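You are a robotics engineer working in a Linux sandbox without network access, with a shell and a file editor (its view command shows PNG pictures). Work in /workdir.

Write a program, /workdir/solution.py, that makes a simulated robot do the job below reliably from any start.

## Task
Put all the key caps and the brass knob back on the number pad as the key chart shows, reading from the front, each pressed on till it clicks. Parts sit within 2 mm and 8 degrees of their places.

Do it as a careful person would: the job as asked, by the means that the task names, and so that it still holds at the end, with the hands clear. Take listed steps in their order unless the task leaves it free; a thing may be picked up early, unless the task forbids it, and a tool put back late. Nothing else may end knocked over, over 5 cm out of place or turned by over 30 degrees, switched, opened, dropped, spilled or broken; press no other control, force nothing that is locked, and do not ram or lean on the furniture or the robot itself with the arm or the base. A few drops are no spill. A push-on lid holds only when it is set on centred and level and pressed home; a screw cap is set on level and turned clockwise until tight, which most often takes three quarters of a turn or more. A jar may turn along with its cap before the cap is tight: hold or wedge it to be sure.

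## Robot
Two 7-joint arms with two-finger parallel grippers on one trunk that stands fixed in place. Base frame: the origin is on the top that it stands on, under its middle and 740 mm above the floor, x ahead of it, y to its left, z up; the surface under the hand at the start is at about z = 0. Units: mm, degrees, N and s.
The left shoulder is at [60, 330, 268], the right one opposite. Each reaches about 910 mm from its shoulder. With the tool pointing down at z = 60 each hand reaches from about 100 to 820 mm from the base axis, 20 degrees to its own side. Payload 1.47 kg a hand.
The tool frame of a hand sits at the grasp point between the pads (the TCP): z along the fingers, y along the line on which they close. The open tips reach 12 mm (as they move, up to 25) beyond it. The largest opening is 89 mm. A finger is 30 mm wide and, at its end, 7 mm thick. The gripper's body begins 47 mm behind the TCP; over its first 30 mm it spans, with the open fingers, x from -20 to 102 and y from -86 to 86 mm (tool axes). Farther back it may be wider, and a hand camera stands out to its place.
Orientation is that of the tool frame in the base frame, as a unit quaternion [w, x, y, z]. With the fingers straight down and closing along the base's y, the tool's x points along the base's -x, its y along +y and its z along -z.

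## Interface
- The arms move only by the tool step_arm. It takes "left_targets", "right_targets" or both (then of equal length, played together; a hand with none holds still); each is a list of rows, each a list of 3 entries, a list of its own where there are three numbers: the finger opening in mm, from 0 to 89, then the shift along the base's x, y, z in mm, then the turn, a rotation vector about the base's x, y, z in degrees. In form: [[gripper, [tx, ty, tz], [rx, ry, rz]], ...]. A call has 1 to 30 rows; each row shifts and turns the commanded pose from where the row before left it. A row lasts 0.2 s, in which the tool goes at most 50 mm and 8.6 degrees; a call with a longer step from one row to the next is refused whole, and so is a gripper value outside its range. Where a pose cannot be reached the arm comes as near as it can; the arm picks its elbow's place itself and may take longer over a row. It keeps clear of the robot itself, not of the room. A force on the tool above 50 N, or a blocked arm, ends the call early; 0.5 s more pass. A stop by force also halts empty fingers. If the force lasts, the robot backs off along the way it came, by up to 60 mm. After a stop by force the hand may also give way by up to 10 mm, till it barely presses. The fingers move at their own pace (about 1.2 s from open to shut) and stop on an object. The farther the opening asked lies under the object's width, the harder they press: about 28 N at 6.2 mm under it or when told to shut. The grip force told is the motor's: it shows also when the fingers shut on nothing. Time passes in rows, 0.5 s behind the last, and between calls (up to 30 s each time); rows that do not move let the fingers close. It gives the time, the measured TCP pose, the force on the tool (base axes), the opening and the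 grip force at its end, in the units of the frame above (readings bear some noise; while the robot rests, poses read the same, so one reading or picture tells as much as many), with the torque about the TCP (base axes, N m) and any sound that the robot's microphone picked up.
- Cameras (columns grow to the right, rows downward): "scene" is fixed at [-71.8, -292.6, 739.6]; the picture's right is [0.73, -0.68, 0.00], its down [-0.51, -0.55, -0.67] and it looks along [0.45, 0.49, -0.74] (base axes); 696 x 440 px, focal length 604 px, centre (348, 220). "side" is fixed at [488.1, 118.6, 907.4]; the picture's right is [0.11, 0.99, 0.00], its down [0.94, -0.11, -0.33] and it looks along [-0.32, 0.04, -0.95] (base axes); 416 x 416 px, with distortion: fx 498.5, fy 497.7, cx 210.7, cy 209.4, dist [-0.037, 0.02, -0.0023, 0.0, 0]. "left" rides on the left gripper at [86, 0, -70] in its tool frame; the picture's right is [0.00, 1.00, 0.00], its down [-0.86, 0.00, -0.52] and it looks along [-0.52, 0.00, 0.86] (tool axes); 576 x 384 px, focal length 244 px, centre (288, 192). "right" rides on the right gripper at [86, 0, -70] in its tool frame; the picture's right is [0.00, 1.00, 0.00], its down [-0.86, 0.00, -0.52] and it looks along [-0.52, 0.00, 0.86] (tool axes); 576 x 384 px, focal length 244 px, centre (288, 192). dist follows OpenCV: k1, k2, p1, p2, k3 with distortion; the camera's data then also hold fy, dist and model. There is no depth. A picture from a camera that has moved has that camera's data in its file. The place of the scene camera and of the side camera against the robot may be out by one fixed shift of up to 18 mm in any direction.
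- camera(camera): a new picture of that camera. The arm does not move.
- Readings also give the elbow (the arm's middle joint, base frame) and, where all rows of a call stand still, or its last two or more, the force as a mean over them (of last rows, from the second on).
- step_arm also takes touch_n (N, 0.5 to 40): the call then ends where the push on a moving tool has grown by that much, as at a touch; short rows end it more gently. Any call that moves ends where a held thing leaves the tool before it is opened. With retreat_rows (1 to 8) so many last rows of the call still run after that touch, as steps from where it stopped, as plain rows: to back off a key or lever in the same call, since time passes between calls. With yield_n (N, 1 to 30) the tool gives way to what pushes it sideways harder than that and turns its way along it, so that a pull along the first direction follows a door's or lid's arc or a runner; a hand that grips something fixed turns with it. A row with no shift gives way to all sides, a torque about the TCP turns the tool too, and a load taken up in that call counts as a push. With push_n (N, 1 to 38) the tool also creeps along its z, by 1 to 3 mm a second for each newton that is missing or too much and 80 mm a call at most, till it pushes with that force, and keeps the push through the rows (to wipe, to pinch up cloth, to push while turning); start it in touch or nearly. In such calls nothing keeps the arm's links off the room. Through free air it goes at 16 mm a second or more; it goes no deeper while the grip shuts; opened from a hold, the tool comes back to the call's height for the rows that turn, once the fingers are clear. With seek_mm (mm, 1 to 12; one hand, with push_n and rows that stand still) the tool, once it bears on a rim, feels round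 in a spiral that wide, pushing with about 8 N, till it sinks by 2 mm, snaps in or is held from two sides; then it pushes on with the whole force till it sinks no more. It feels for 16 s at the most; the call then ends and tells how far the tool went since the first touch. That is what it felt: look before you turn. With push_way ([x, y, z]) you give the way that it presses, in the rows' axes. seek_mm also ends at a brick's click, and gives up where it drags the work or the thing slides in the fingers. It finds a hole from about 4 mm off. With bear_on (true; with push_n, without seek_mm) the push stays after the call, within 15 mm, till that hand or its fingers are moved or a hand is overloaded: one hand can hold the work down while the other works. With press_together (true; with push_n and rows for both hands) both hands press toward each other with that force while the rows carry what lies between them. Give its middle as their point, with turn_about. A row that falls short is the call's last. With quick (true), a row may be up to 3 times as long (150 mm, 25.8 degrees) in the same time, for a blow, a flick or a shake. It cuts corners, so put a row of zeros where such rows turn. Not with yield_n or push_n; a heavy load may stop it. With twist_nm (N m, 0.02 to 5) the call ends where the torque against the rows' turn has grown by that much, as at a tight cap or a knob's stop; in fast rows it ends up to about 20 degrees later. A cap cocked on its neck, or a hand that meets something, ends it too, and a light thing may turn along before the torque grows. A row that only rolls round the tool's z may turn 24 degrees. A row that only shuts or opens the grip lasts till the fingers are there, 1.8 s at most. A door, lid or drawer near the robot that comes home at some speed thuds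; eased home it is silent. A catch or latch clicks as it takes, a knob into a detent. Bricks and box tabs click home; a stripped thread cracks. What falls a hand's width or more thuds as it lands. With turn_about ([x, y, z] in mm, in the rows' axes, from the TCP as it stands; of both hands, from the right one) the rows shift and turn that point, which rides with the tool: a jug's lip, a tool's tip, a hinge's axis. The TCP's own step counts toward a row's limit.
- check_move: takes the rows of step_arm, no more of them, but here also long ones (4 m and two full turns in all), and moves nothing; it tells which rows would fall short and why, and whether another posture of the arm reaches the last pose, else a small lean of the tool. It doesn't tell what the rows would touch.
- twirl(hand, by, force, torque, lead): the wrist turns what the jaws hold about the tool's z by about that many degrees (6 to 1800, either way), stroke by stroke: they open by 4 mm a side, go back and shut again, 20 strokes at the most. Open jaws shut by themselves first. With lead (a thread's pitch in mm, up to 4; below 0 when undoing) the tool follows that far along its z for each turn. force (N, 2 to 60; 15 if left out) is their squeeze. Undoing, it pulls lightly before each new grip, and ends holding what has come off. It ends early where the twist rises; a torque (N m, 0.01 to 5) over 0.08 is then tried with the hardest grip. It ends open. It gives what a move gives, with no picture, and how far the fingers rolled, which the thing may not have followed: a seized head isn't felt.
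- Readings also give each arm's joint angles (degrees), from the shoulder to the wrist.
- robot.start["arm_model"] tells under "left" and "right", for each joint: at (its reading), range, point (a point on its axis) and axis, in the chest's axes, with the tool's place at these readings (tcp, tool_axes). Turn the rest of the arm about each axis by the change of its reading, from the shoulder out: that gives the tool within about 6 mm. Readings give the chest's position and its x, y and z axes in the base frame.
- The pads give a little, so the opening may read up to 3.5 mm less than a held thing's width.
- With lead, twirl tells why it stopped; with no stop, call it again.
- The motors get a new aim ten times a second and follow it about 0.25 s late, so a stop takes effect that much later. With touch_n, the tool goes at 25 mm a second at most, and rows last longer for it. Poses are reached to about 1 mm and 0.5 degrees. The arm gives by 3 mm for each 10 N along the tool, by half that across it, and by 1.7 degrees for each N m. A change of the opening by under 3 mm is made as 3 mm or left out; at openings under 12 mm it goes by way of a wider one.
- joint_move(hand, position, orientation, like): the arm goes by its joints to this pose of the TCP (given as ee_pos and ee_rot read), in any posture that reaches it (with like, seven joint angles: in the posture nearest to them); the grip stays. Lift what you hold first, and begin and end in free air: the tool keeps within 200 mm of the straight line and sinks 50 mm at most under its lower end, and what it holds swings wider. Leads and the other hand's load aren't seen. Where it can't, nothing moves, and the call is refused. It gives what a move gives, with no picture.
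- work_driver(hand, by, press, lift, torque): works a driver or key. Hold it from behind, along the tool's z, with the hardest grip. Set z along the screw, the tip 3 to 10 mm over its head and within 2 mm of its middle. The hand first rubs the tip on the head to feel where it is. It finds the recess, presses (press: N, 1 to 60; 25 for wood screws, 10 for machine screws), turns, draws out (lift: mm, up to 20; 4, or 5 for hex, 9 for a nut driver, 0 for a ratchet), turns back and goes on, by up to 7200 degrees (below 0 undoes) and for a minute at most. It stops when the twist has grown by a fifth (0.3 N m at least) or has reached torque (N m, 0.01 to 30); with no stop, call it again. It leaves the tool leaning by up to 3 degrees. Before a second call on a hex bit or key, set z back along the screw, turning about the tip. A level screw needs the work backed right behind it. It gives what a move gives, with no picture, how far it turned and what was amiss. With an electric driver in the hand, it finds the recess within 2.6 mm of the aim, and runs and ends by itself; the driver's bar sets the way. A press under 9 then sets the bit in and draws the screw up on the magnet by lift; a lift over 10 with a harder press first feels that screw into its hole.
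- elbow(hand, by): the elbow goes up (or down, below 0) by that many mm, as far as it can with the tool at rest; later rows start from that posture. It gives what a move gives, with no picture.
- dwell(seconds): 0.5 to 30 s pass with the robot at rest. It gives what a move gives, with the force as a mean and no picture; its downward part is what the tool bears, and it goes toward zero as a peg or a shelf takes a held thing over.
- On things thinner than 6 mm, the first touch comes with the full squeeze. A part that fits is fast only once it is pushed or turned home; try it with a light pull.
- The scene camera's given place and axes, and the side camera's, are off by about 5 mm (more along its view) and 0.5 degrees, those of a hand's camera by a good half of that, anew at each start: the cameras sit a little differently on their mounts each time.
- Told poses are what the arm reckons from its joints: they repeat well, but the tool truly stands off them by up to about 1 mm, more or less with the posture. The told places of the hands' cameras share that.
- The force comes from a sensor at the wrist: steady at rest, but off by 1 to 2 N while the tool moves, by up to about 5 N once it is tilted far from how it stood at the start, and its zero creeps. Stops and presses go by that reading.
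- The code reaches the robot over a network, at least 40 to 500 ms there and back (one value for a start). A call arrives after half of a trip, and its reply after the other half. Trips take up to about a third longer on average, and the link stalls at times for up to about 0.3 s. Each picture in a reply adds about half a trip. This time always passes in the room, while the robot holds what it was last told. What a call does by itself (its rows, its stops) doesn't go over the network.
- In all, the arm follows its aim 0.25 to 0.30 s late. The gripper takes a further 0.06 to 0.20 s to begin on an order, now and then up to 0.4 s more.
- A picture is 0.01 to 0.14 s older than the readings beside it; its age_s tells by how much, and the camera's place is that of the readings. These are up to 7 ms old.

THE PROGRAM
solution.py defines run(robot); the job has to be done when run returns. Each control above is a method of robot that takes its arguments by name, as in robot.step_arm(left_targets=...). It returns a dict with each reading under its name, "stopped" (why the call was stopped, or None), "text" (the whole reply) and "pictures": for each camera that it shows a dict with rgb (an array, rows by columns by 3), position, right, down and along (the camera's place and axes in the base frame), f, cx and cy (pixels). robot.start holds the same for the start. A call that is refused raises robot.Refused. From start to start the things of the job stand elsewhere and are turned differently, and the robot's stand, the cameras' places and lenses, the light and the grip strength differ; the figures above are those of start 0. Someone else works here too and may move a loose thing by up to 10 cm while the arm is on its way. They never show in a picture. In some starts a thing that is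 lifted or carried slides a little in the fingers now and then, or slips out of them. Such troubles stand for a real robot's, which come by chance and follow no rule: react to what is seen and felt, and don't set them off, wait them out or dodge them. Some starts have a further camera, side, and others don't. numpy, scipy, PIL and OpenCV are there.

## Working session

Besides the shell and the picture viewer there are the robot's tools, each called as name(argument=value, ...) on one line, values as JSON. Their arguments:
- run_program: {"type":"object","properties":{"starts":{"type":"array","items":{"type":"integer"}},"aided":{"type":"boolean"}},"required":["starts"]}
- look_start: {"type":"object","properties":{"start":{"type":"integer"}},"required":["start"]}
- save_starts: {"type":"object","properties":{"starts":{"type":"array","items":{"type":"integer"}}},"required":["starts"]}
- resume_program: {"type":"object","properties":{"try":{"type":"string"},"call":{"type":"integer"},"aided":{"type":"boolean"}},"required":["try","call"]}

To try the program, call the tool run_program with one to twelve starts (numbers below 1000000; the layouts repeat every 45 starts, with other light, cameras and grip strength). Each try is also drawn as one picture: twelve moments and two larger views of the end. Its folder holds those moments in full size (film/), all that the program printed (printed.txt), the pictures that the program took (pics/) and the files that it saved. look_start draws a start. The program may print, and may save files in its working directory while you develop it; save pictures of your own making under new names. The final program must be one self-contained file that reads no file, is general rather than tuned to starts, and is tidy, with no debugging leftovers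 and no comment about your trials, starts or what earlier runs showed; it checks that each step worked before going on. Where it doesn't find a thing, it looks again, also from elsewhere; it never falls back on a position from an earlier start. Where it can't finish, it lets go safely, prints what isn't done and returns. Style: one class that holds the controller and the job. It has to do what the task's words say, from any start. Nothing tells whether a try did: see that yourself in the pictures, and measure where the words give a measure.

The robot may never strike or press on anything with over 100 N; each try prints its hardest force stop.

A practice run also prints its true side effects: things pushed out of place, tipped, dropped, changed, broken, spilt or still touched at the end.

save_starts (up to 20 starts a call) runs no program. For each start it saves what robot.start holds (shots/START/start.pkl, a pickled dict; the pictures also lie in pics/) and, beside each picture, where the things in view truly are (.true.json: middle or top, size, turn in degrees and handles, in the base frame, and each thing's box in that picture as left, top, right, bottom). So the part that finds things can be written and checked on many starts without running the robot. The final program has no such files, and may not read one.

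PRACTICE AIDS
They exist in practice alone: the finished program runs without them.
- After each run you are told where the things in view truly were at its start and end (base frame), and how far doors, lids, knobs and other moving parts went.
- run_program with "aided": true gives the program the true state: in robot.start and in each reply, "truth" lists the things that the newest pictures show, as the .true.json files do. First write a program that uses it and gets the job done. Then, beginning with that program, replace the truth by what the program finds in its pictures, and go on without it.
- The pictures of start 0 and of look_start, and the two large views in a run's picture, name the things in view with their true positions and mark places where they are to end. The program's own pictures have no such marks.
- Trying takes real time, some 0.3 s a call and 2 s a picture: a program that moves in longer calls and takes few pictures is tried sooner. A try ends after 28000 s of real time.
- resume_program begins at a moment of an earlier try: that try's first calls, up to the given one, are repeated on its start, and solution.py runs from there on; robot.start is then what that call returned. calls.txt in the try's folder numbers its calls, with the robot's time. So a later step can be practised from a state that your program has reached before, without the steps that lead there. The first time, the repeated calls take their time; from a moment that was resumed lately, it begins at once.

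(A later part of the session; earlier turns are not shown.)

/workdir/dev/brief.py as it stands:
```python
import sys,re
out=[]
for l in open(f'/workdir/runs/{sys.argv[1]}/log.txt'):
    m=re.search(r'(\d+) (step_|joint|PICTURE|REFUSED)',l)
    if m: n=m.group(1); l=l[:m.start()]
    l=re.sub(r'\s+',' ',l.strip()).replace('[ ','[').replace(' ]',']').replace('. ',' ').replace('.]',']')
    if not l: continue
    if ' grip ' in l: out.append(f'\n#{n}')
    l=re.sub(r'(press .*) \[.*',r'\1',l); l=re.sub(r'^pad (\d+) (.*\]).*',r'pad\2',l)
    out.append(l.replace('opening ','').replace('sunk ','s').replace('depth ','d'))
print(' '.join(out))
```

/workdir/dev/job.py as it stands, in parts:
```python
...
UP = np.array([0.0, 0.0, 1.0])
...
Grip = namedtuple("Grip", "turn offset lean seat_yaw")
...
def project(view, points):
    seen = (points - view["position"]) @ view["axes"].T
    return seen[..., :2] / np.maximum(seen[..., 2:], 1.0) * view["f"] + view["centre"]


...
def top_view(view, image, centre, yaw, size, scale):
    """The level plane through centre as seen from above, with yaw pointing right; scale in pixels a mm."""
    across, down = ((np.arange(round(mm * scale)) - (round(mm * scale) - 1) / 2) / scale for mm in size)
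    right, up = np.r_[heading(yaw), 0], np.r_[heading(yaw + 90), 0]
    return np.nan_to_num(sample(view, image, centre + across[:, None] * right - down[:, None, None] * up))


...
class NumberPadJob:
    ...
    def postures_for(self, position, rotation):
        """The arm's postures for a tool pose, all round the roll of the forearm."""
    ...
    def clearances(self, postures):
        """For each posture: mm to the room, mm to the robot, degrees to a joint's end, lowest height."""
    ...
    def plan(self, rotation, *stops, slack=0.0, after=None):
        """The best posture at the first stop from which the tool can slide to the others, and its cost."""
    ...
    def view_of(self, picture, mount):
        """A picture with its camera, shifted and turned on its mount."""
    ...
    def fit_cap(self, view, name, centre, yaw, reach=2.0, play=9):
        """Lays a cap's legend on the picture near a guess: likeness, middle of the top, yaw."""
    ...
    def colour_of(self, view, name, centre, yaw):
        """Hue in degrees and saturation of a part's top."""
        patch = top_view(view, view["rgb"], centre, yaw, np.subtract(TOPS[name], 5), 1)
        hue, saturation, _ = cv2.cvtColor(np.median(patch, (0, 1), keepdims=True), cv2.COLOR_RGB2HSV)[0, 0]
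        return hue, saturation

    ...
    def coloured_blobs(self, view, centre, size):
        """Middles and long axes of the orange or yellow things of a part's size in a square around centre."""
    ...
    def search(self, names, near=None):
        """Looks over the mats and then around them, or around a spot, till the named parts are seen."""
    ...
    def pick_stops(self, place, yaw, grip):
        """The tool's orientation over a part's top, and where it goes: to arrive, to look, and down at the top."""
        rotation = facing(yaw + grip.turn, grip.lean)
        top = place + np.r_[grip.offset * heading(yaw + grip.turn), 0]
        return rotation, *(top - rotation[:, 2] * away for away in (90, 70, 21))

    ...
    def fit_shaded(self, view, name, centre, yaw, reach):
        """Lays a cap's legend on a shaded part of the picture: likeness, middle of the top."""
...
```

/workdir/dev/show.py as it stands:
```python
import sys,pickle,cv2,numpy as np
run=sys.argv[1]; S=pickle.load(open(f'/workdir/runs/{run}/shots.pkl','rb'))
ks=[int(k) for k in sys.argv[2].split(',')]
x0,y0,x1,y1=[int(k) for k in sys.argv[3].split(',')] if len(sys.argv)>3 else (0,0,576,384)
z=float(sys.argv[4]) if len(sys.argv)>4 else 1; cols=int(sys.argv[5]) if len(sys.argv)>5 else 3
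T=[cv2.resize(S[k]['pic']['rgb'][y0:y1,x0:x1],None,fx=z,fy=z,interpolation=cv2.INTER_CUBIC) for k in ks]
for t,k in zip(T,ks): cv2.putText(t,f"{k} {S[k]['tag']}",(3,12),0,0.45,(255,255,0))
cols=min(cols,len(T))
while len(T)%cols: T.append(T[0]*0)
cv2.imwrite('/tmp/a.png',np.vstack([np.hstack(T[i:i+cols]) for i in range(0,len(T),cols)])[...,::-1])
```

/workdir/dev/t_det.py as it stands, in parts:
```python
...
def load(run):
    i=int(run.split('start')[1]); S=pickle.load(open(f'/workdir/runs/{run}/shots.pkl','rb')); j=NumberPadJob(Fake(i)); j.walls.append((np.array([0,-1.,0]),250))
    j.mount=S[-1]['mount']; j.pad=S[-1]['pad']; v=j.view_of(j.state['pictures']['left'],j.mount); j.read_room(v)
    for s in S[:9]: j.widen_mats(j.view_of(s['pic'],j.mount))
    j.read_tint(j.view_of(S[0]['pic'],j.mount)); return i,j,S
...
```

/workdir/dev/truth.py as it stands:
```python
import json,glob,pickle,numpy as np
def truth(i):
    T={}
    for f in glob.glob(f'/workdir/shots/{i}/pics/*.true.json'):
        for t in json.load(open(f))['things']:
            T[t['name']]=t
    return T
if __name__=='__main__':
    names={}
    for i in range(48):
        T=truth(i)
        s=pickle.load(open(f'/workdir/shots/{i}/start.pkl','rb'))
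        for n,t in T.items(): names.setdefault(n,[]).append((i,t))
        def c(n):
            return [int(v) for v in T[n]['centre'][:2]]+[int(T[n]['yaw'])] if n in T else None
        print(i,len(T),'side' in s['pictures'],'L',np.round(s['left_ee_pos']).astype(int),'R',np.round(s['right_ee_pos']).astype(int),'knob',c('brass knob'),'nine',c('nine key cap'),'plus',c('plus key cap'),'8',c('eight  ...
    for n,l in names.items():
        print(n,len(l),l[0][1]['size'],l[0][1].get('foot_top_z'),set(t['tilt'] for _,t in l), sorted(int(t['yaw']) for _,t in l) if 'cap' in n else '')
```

```bash
cd /workdir; python - <<'E'
import re,glob,numpy as np
np.set_printoptions(suppress=True,linewidth=200,precision=1)
J=[]
for d in sorted(glob.glob('runs/026*')):
    R=[]
    for l in open(d+'/log.txt'):
        m=re.search(r'(\d+) (step_|joint) t ([\d.]+) \[([^\]]*)\] F.* op ([\d.]+) ([\d.]+) q \[([^\]]*)\]',l)
        if m: R.append((int(m[1]),m[2],float(m[3]),np.array(eval(m[4])),float(m[5]),float(m[6]),np.array(m[7].split(),float),'touch' in l,'left the tool' in l))
    out=[]
    for a,b in zip(R,R[1:]):
        if b[1]=='joint': J.append((np.abs(b[6]-a[6])[:4].max(),np.abs(b[6]-a[6])[4:].max(),np.linalg.norm(b[3]-a[3]),b[2]-a[2],a[4]>10 and a[5]>5))
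        if a[5]<5 and b[5]>5 and b[4]>10: z0=b[3][2]; t0=b[2]
        if b[7] and b[4]>10 and b[5]>5: out.append('%.1f/%.1f'%(b[3][2]-z0,b[4]) if b[3][2]-z0>1 else '-'); dur=b[2]-t0
        if b[8]: out.append('DROP@%.1f'%(b[2]-t0))
    print(d,' '.join(out),round(dur))
J=np.array(J); J=J[J[:,4]>0]; print(J[np.argsort(J[:,3])][::8,:4])
E
python dev/show.py 026_start5 14,16,18,20,28,30,32,34,36 188,110,388,260 2.5 3
```

```text
runs/026_start14 - - - - - - 2.5/16.8 - - - - 3.4/16.8 21
runs/026_start46 - - - - - - - - - - - - 23
runs/026_start5 - 1.4/17.2 - 2.7/17.2 - - 2.8/16.8 2.7/16.8 4.8/15.5 1.3/17.2 - 12
runs/026_start51 - - - 2.5/16.6 - - 2.7/16.6 - - 13
runs/026_start53 - - - - - - - - - 14
runs/026_start54 - - - - - - - - 2.9/16.7 - - 12
runs/026_start55 DROP@5.3 2.7/16.8 - - 2.4/16.8 - DROP@3.3 - - - - - 10
runs/026_start57 2.5/16.8 1.4/17.2 DROP@11.3 - - 2.6/16.8 - - - - - 2.9/16.8 19
runs/026_start60 - - - - - - 2.7/16.9 - - - - 22
runs/026_start61 - - - - - - - - - - 10
[[ 10.    6.   50.5   1. ]
 [ 11.   19.   38.8   1.2]
 [ 13.   18.   84.1   1.2]
 [  8.   13.   59.2   1.3]
 [ 16.   25.   42.4   1.3]
 [ 20.   28.  124.    1.3]
 [  7.   26.   50.8   1.4]
 [ 28.    4.  100.5   1.4]
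 [  2.   22.   70.2   1.4]
 [  9.   27.   16.2   1.5]
 [ 29.   23.  133.6   1.5]
 [ 29.   25.  134.8   1.5]
 [ 21.   44.  104.9   1.6]
 [  9.   16.  103.1   1.6]
 [ 24.   39.  197.9   1.6]
 [ 42.   23.  178.2   1.6]
 [ 18.   25.   52.2   1.6]
 [ 25.   38.  211.8   1.7]
 [ 14.   27.   63.9   1.7]
 [ 37.   30.  124.9   1.7]
 [ 16.   17.  191.9   1.8]
 [ 22.   13.  312.4   1.8]
 [  5.   25.   29.7   1.8]
 [  4.   27.   71.8   1.8]
 [ 49.   14.  206.2   1.9]
 [ 19.   28.  145.5   1.9]
 [  6.   14.   19.5   1.9]
 [ 34.   25.  137.3   2. ]
 [ 17.   12.  205.4   2. ]
 [ 30.   56.  193.8   2. ]
 [ 38.    9.  125.    2.1]
 [ 29.   45.  269.5   2.1]
 [ 31.   30.  128.1   2.1]
 [ 18.   42.  160.    2.1]
 [ 14.   59.  155.1   2.2]
 [ 23.   13.  149.2   2.2]
 [ 25.   60.  226.7   2.2]
 [ 34.   63.  133.4   2.3]
 [ 16.   31.  104.1   2.3]
 [ 48.   46.  238.5   2.4]
 [ 35.   28.  148.9   2.5]
 [ 28.   38.  173.8   2.5]
 [ 18.   34.   68.4   2.6]
 [ 24.   95.  210.7   2.7]
 [ 27.   44.  203.5   2.8]
 [ 68.   24.  205.    2.8]
 [ 25.   60.  226.4   3.1]
 [ 58.  122.  167.8   3.3]
 [ 58.  122.  168.6   3.5]
 [ 45.  117.  176.4   4.1]]
```

View /tmp/a.png

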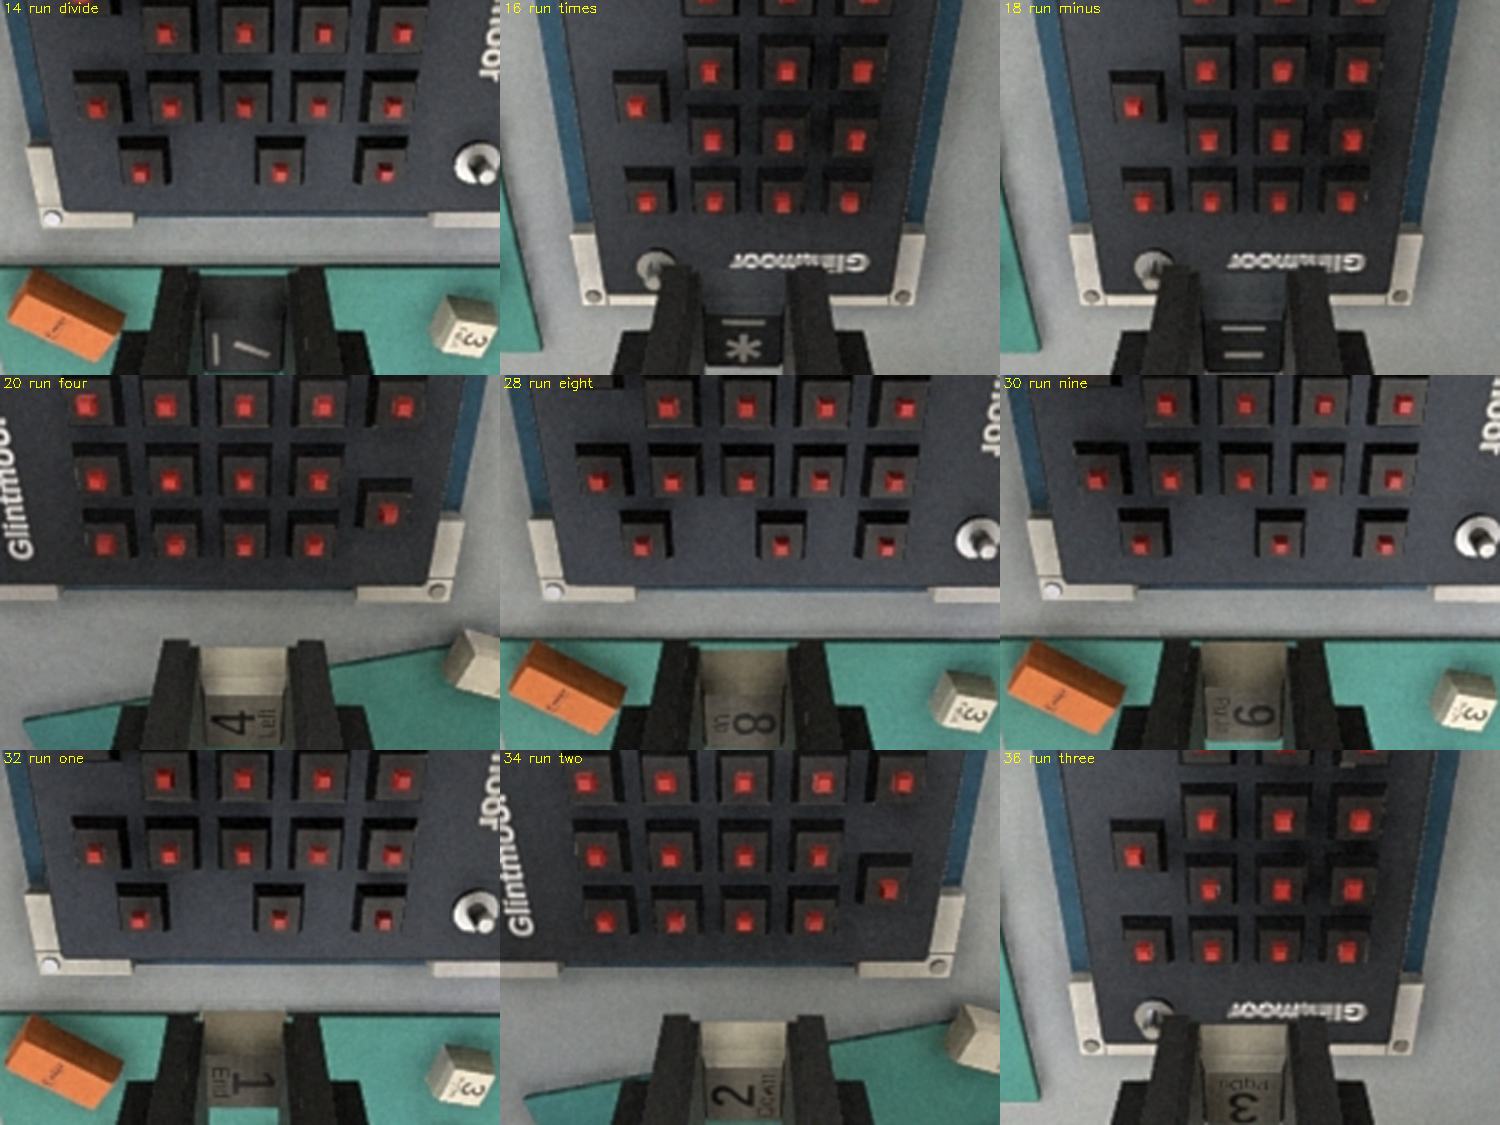

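```bash
cd /workdir/dev; python - <<'E'
from t_det import *
i,j,S=load('025_start35'); T=truth(35)
st=pickle.load(open('/workdir/runs/025_start35/states.pkl','rb')); j.__dict__.update(pickle.loads(st[509]))
print(j.loose,T['plus key cap'],T['enter key cap'],j.walls,j.tint)
ks=[k for k,s in enumerate(S) if s['tag']=='pick enter']; print(ks)
for k in ks[:2]:
    v=j.view_of(S[k]['pic'],j.mount); c=np.r_[T['enter key cap']['centre'][:2],16]
    print(j.coloured_blobs(v,c-6.3*UP,70), j.fit_cap(v,'enter',c,T['enter key cap']['yaw']), j.colour_of(v,'enter',c,T['enter key cap']['yaw']))
p=np.r_[T['plus key cap']['centre'][:2],16]; yaw=T['plus key cap']['yaw']
for t in range(0,360,90):
  for lean in(0,-10,10,-20,20,-30,30):
    r,*stops=j.pick_stops(p,yaw,Grip(t,0,lean,0)); P=j.postures_for(stops[-1],r); C=np.array(j.clearances(P)).T; ok=(C[:,1]>0)&(C[:,2]>10)
    print(t,lean,round(j.plan(r,*stops)[0],1),C[ok][:,0].max().round() if ok.any() else None,end=' | ')
  print()
import os; os.system(f'python show.py 025_start35 {ks[0]},{ks[1]},9,10,11,12')
E
```

```text
{'plus': (np.float32(0.9877886), array([177.84983159, 387.25325935,  16.        ]), np.float32(284.6132)), 'knob': (np.float32(0.99475974), array([261.71510722,   4.33247619,  19.        ]), 0.0)} {'name': 'plus key cap', 'centre': [178.0, 387.0, 10.0], 'size': [18.0, 37.0, 12.0], 'yaw': -75.0, 'tilt': 0, 'foot_top_z': [4.0, 16.0]} {'name': 'enter key cap', 'centre': [265.0, 96.0, 10.0], 'size': [18.0, 37.0, 12.0], 'yaw': -92.0, 'tilt': 0, 'foot_top_z': [4.0, 16.0], 'box': [61, 27, 88, 57]} [(array([ 0., -1.,  0.]), 250.5), (array([0.0348995 , 0.99939083, 0.        ]), np.float64(525.0337848585916)), (array([ 0.86125596,  0.09052165, -0.5       ]), np.float64(446.2369631932538))] [0.9894635 1.0122199 0.9991457]
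[65, 67, 83, 85, 87]
[(array([264.17568326,  96.46125047,   9.7       ]), np.float64(-2.431199496772661), 667.75)] (np.float32(0.44251865), array([263.98109084,  96.38277151,  16.        ]), np.float32(-91.88311)) (np.float32(19.821686), np.float32(0.66819364))
[(array([264.5908526 ,  96.36918966,   9.7       ]), np.float64(-2.4155357909591633), 670.5)] (np.float32(0.4312331), array([264.55663834,  96.13776243,  16.        ]), np.float32(-91.869225)) (np.float32(20.135815), np.float32(0.6775154))
0 0 inf None | 0 -10 inf None | 0 10 inf None | 0 -20 inf -72.0 | 0 20 inf None | 0 -30 inf -107.0 | 0 30 inf None | 
90 0 inf None | 90 -10 inf None | 90 10 inf None | 90 -20 inf None | 90 20 inf None | 90 -30 inf None | 90 30 0.9 50.0 | 
180 0 inf None | 180 -10 inf None | 180 10 inf None | 180 -20 inf None | 180 20 inf -72.0 | 180 -30 inf None | 180 30 inf -107.0 | 
270 0 inf None | 270 -10 inf 1.0 | 270 10 inf None | 270 -20 inf -13.0 | 270 20 inf None | 270 -30 0.8 50.0 | 270 30 inf None | 
```

View /tmp/a.png

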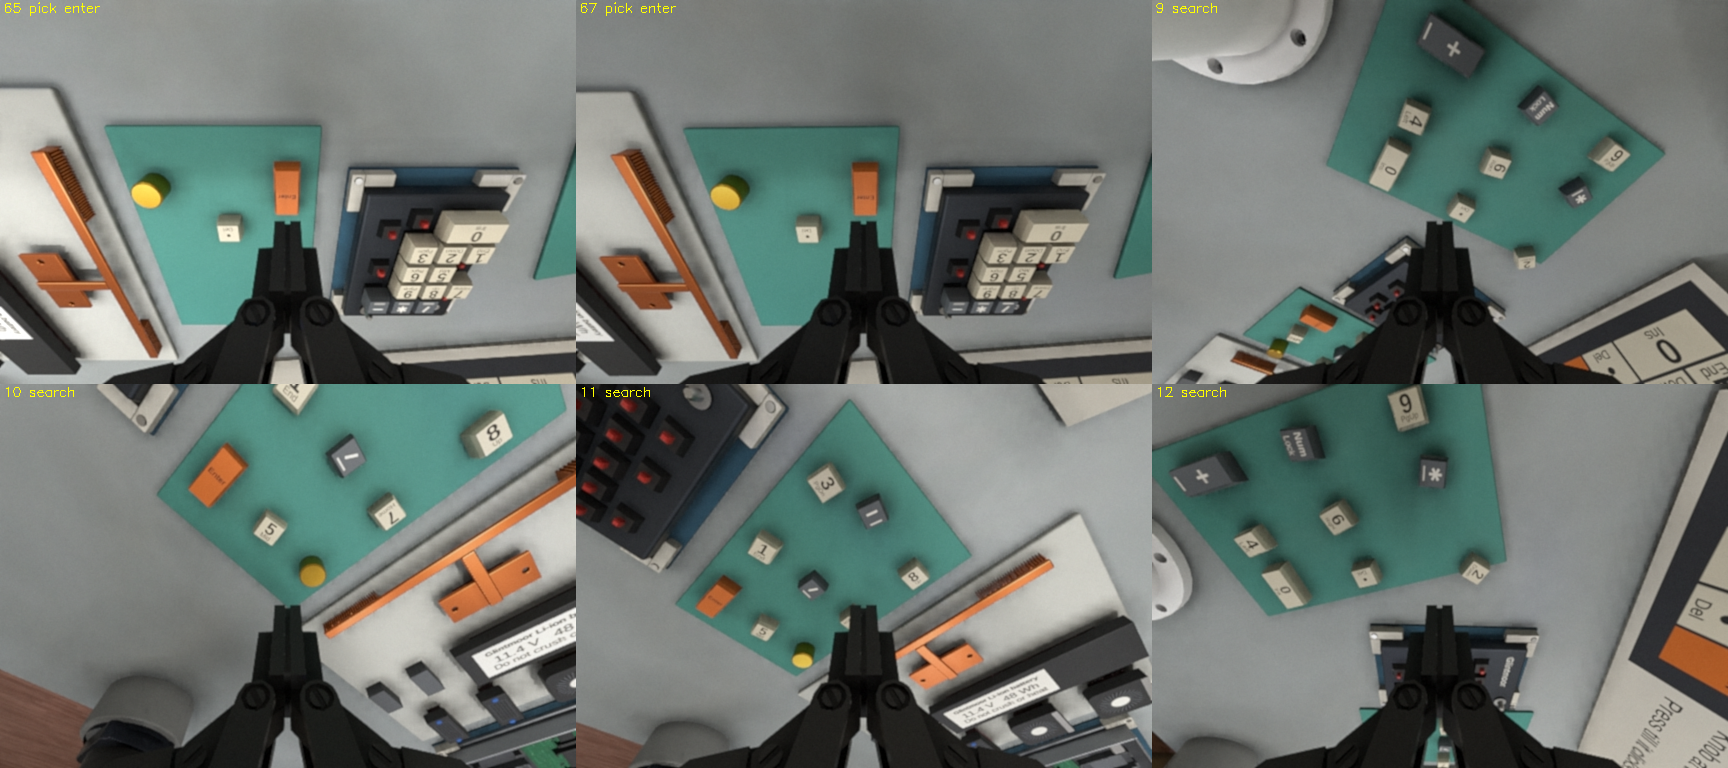

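```bash
cd /workdir/dev; cat > t_enter.py <<'E'
from t_det import *
import glob,os
tiles=[]; R=[]
for d in sorted(glob.glob('/workdir/runs/02[356]_*'))+sorted(glob.glob('/workdir/runs/011*')):
    run=os.path.basename(d)
    try: i,j,S=load(run)
    except Exception as e: print(run,e); continue
    T=truth(i%45)
    if 'enter key cap' not in T: continue
    c=np.r_[T['enter key cap']['centre'][:2],16]; yaw=T['enter key cap']['yaw']; n=0
    for k,s in enumerate(S):
        if 'enter' in s.get('seated',()) or s['tag'] in('set_on enter','run enter'): break
        v=j.view_of(s['pic'],j.mount); col,row=project(v,c)
        if not(60<col<516 and 30<row<200): continue
        a=j.fit_cap(v,'enter',c,yaw,1.6,6); b=j.fit_cap(v,'enter',c,yaw+180,1.6,6)
        sa=j.fit_shaded(v,'enter',c,a[2],1.6); sb=j.fit_shaded(v,'enter',c,b[2],1.6)
        R.append((a[0],b[0],sa[0],sb[0],np.linalg.norm(c-v['position']),i,k,*(sa[1]-c)[:2]))
        t=top_view(v,v['grey'],c,yaw,(22,42),5); tiles.append(np.clip((t/np.median(t[60:150,30:80])-0.5)*360,0,255).astype(np.uint8))
R=np.array(R); np.set_printoptions(suppress=True,precision=2,linewidth=200); o=np.argsort(R[:,0]); print(len(R)); print(R[o[:14]]); print(np.percentile(R[:,:4],[0,5,25,50,95,100],axis=0)); print((R[:,0]-R[:,1]).min(),(R[:,2]-R[:,3]).min())
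cv2.imwrite('/tmp/a.png',np.vstack([np.hstack([tiles[k] for k in o[:12]]),np.hstack([tiles[k] for k in o[-12:]])]))
E
python t_enter.py
```

```text
164
[[  0.02   0.1    0.07   0.18 179.97  14.    74.     1.46   0.43]
 [  0.04   0.05   0.94   0.1  164.71  35.    89.    -0.52   1.51]
 [  0.04  -0.04   0.94  -0.13 162.67   7.    55.     0.37  -0.14]
 [  0.05  -0.05   0.93  -0.09 162.71   7.    39.     0.47  -0.1 ]
 [  0.05  -0.05   0.95  -0.09 162.74   7.    59.     0.58  -0.02]
 [  0.06  -0.03   0.94  -0.1  162.29   7.    20.     0.45  -0.25]
 [  0.07  -0.02   0.95  -0.13 163.06   7.    17.     0.34  -0.  ]
 [  0.08  -0.01   0.95  -0.11 163.03   7.    27.     0.42   0.2 ]
 [  0.14   0.01   0.02   0.26 214.78  30.     0.    -1.39   1.6 ]
 [  0.15   0.05  -0.02   0.27 231.79  30.     1.    -1.56  -0.99]
 [  0.15   0.21   0.94   0.15 165.06  35.    47.    -0.65   1.22]
 [  0.16   0.04   0.93  -0.07 187.07  46.    30.     0.47  -0.55]
 [  0.17   0.03   0.94  -0.07 186.9   46.    22.     0.58  -0.51]
 [  0.19   0.06   0.93  -0.08 186.03  46.    26.     0.52  -0.32]]
[[ 0.02 -0.05 -0.02 -0.2 ]
 [ 0.14  0.01  0.85 -0.14]
 [ 0.83  0.12  0.9  -0.11]
 [ 0.88  0.18  0.92 -0.07]
 [ 0.95  0.35  0.96  0.17]
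 [ 0.96  0.52  0.98  0.36]]
-0.08443206176161766 -0.28994588553905487
```

View /tmp/a.png

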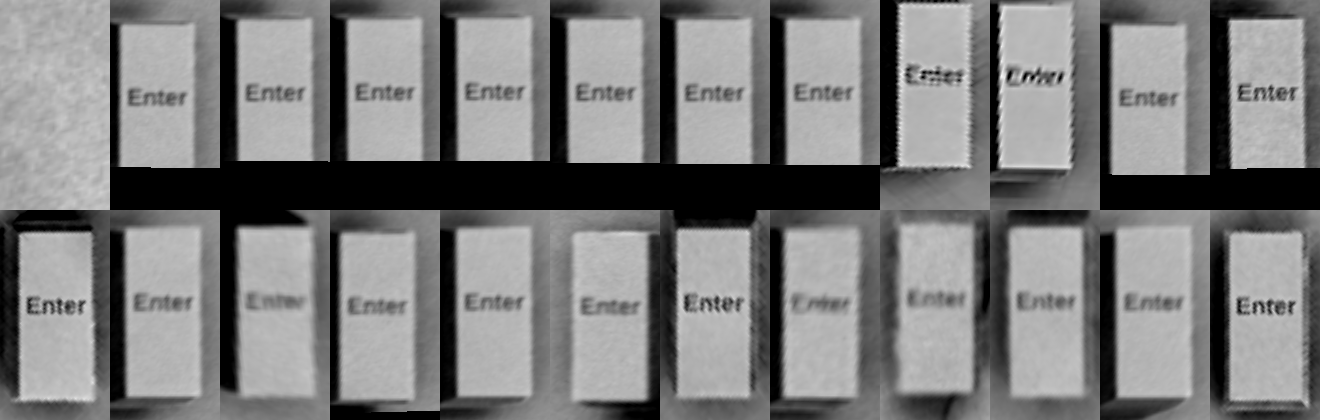

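```bash
cd /workdir/dev; python - <<'E'
from t_det import *
i,j,S=load('025_start35'); T=truth(35); c=np.r_[T['enter key cap']['centre'][:2],16]
for k in(65,67,10,11):
    v=j.view_of(S[k]['pic'],j.mount)
    print([ (round(float(a),2),b.round(1)) for a,b in (j.fit_shaded(v,'enter',c,y,r) for y in(-92,88) for r in(1.6,6))])
v=j.view_of(S[65]['pic'],j.mount); t=top_view(v,v['grey'],c,-92,(22,42),1); print(t[:,11].astype(int))
print(j.limits.T, j.pivots[0])
E
grep -h -A12 "knob grip" /workdir/runs/02[2345]*/log.txt >/dev/null; cd /workdir; for r in 022_start30 023_start3 023_start30 024_start3 025_start14; do python dev/brief.py $r | grep "knob grip" | sed 's/tilt 0 //g' | cut -c1-900; done; cat dev/t_knob.py | head -30
```

```text
[(0.92, array([264. ,  96.3,  16. ])), (0.92, array([264. ,  96.3,  16. ])), (0.32, array([266.5,  97. ,  16. ])), (0.76, array([267.8,  96.8,  16. ]))]
[(0.94, array([264.6,  96.1,  16. ])), (0.94, array([264.6,  96.1,  16. ])), (0.02, array([266.4,  94.4,  16. ])), (0.81, array([268.4,  96.4,  16. ]))]
[(0.95, array([265.6,  96.3,  16. ])), (0.95, array([265.6,  96.3,  16. ])), (-0.08, array([263.4,  94.6,  16. ])), (0.8, array([269.4,  96.5,  16. ]))]
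[(0.96, array([265.8,  96.7,  16. ])), (0.96, array([265.8,  96.7,  16. ])), (-0.07, array([263.4,  94.6,  16. ])), (0.86, array([269.6,  97.2,  16. ]))]
[126 126 125 123 130 144 151 151 150 149 148 148 148 147 146 145 145 144
 134 119 117 129 140 139 136 134 135 133 132 133 133 132 130 130 129 129
 129 129 117  85  75  74]
[[-175. -116. -175.   -3. -175.  -95. -175.]
 [ 175.  118.  175.  181.  175.  178.  175.]] [ 59.9 329.9 267.9]
#1215 knob grip [270 0 0 0] 0.33 top 19.24 d7.74 20.1 [0.03 0 17.26] pad[-0.02 0.37 -0.45 -0.03] held 0.98 [-0.79 0.31] 20.1 perched 1.05 [-0 -0.4] s3.9 [-0.1 -0.1] sits knob 0.99 [-0.1 0] press 36 1.6 1
#521 knob grip [270 0 0 7] 0.7 top 19.14 d7.44 19.5 [0.24 -0.59 17.56] pad[0.1 0.01 -0.61 0] held 0.98 [0.72 -0.54] 19.5 s0.85 [0.4 -0.1] held 0.99 [0.45 0.1] 19.5 s0.05 [-0.4 0.3] held 0.99 [0.95 0.23] 19.5 s-1.06 [-0 0.1] held 0.99 [0.53 -0.12] 19.5 s-0.85 [0.7 0.3] held 0.99 [0.49 0.12] 19.5 s0.24 [0.5 0.9] held 0.99 [0.78 0.2] 19.5 s-1.05 [-0.1 0.5] held 0.99 [0.67 0.23] 19.5 s-1.05 [0.1 0.2] held 0.99 [0.76 0.2] 19.5 knob: it did not go onto its stem 
#575 knob grip [0 0 0 7] 0.24 top 19.04 d8.14 20.0 [0.41 0.36 16.86] pad[-0.27 -0.14 -0.71 0] held 0.99 [-0.34 0.6] 20.0 s0.5 [-0.1 -0.1] held 0.99 [-0.57 0.14] 20.0 s6.1 [-0.2 -0.2] sits knob 0.99 [-1.4 -0.5] 0 press 10 0.4 1 26.6
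from tmpl import *
rows=[]
for i in(3,13,30):
    V=views(f'010_start{i}'); c=truth(i)['brass knob']['centre']; r=[]
    pad=pickle.load(open(f'/workdir/runs/010_start{i}/shots.pkl','rb'))[-1]['pad']; sh=NumberPadJob.on_pad(None,[62,-28.6],0,pad)
    def pick(c,z,n):
        L=[]
        for v in V:
            px=project(v,np.r_[c[:2],z])
            if 15<px[0]<560 and 15<px[1]<215: L.append((np.linalg.norm(v['position']-np.r_[c[:2],z]),v))
        L.sort(key=lambda l:l[0]); o=[]
        for d,v in L[:n]:
            p=patch(v,c,pad[3]-90,18,18,4.5,z).clip(0,255).astype(np.uint8).copy(); cv2.circle(p,(81,81),1,(255,0,255),-1); o.append(p)
        return o+[o[0]*0]*(n-len(o))
    rows.append(np.hstack(pick(c,19,4)+pick(sh,30,5)))
cv2.imwrite('a.png',np.vstack(rows)[:,:,::-1])
```

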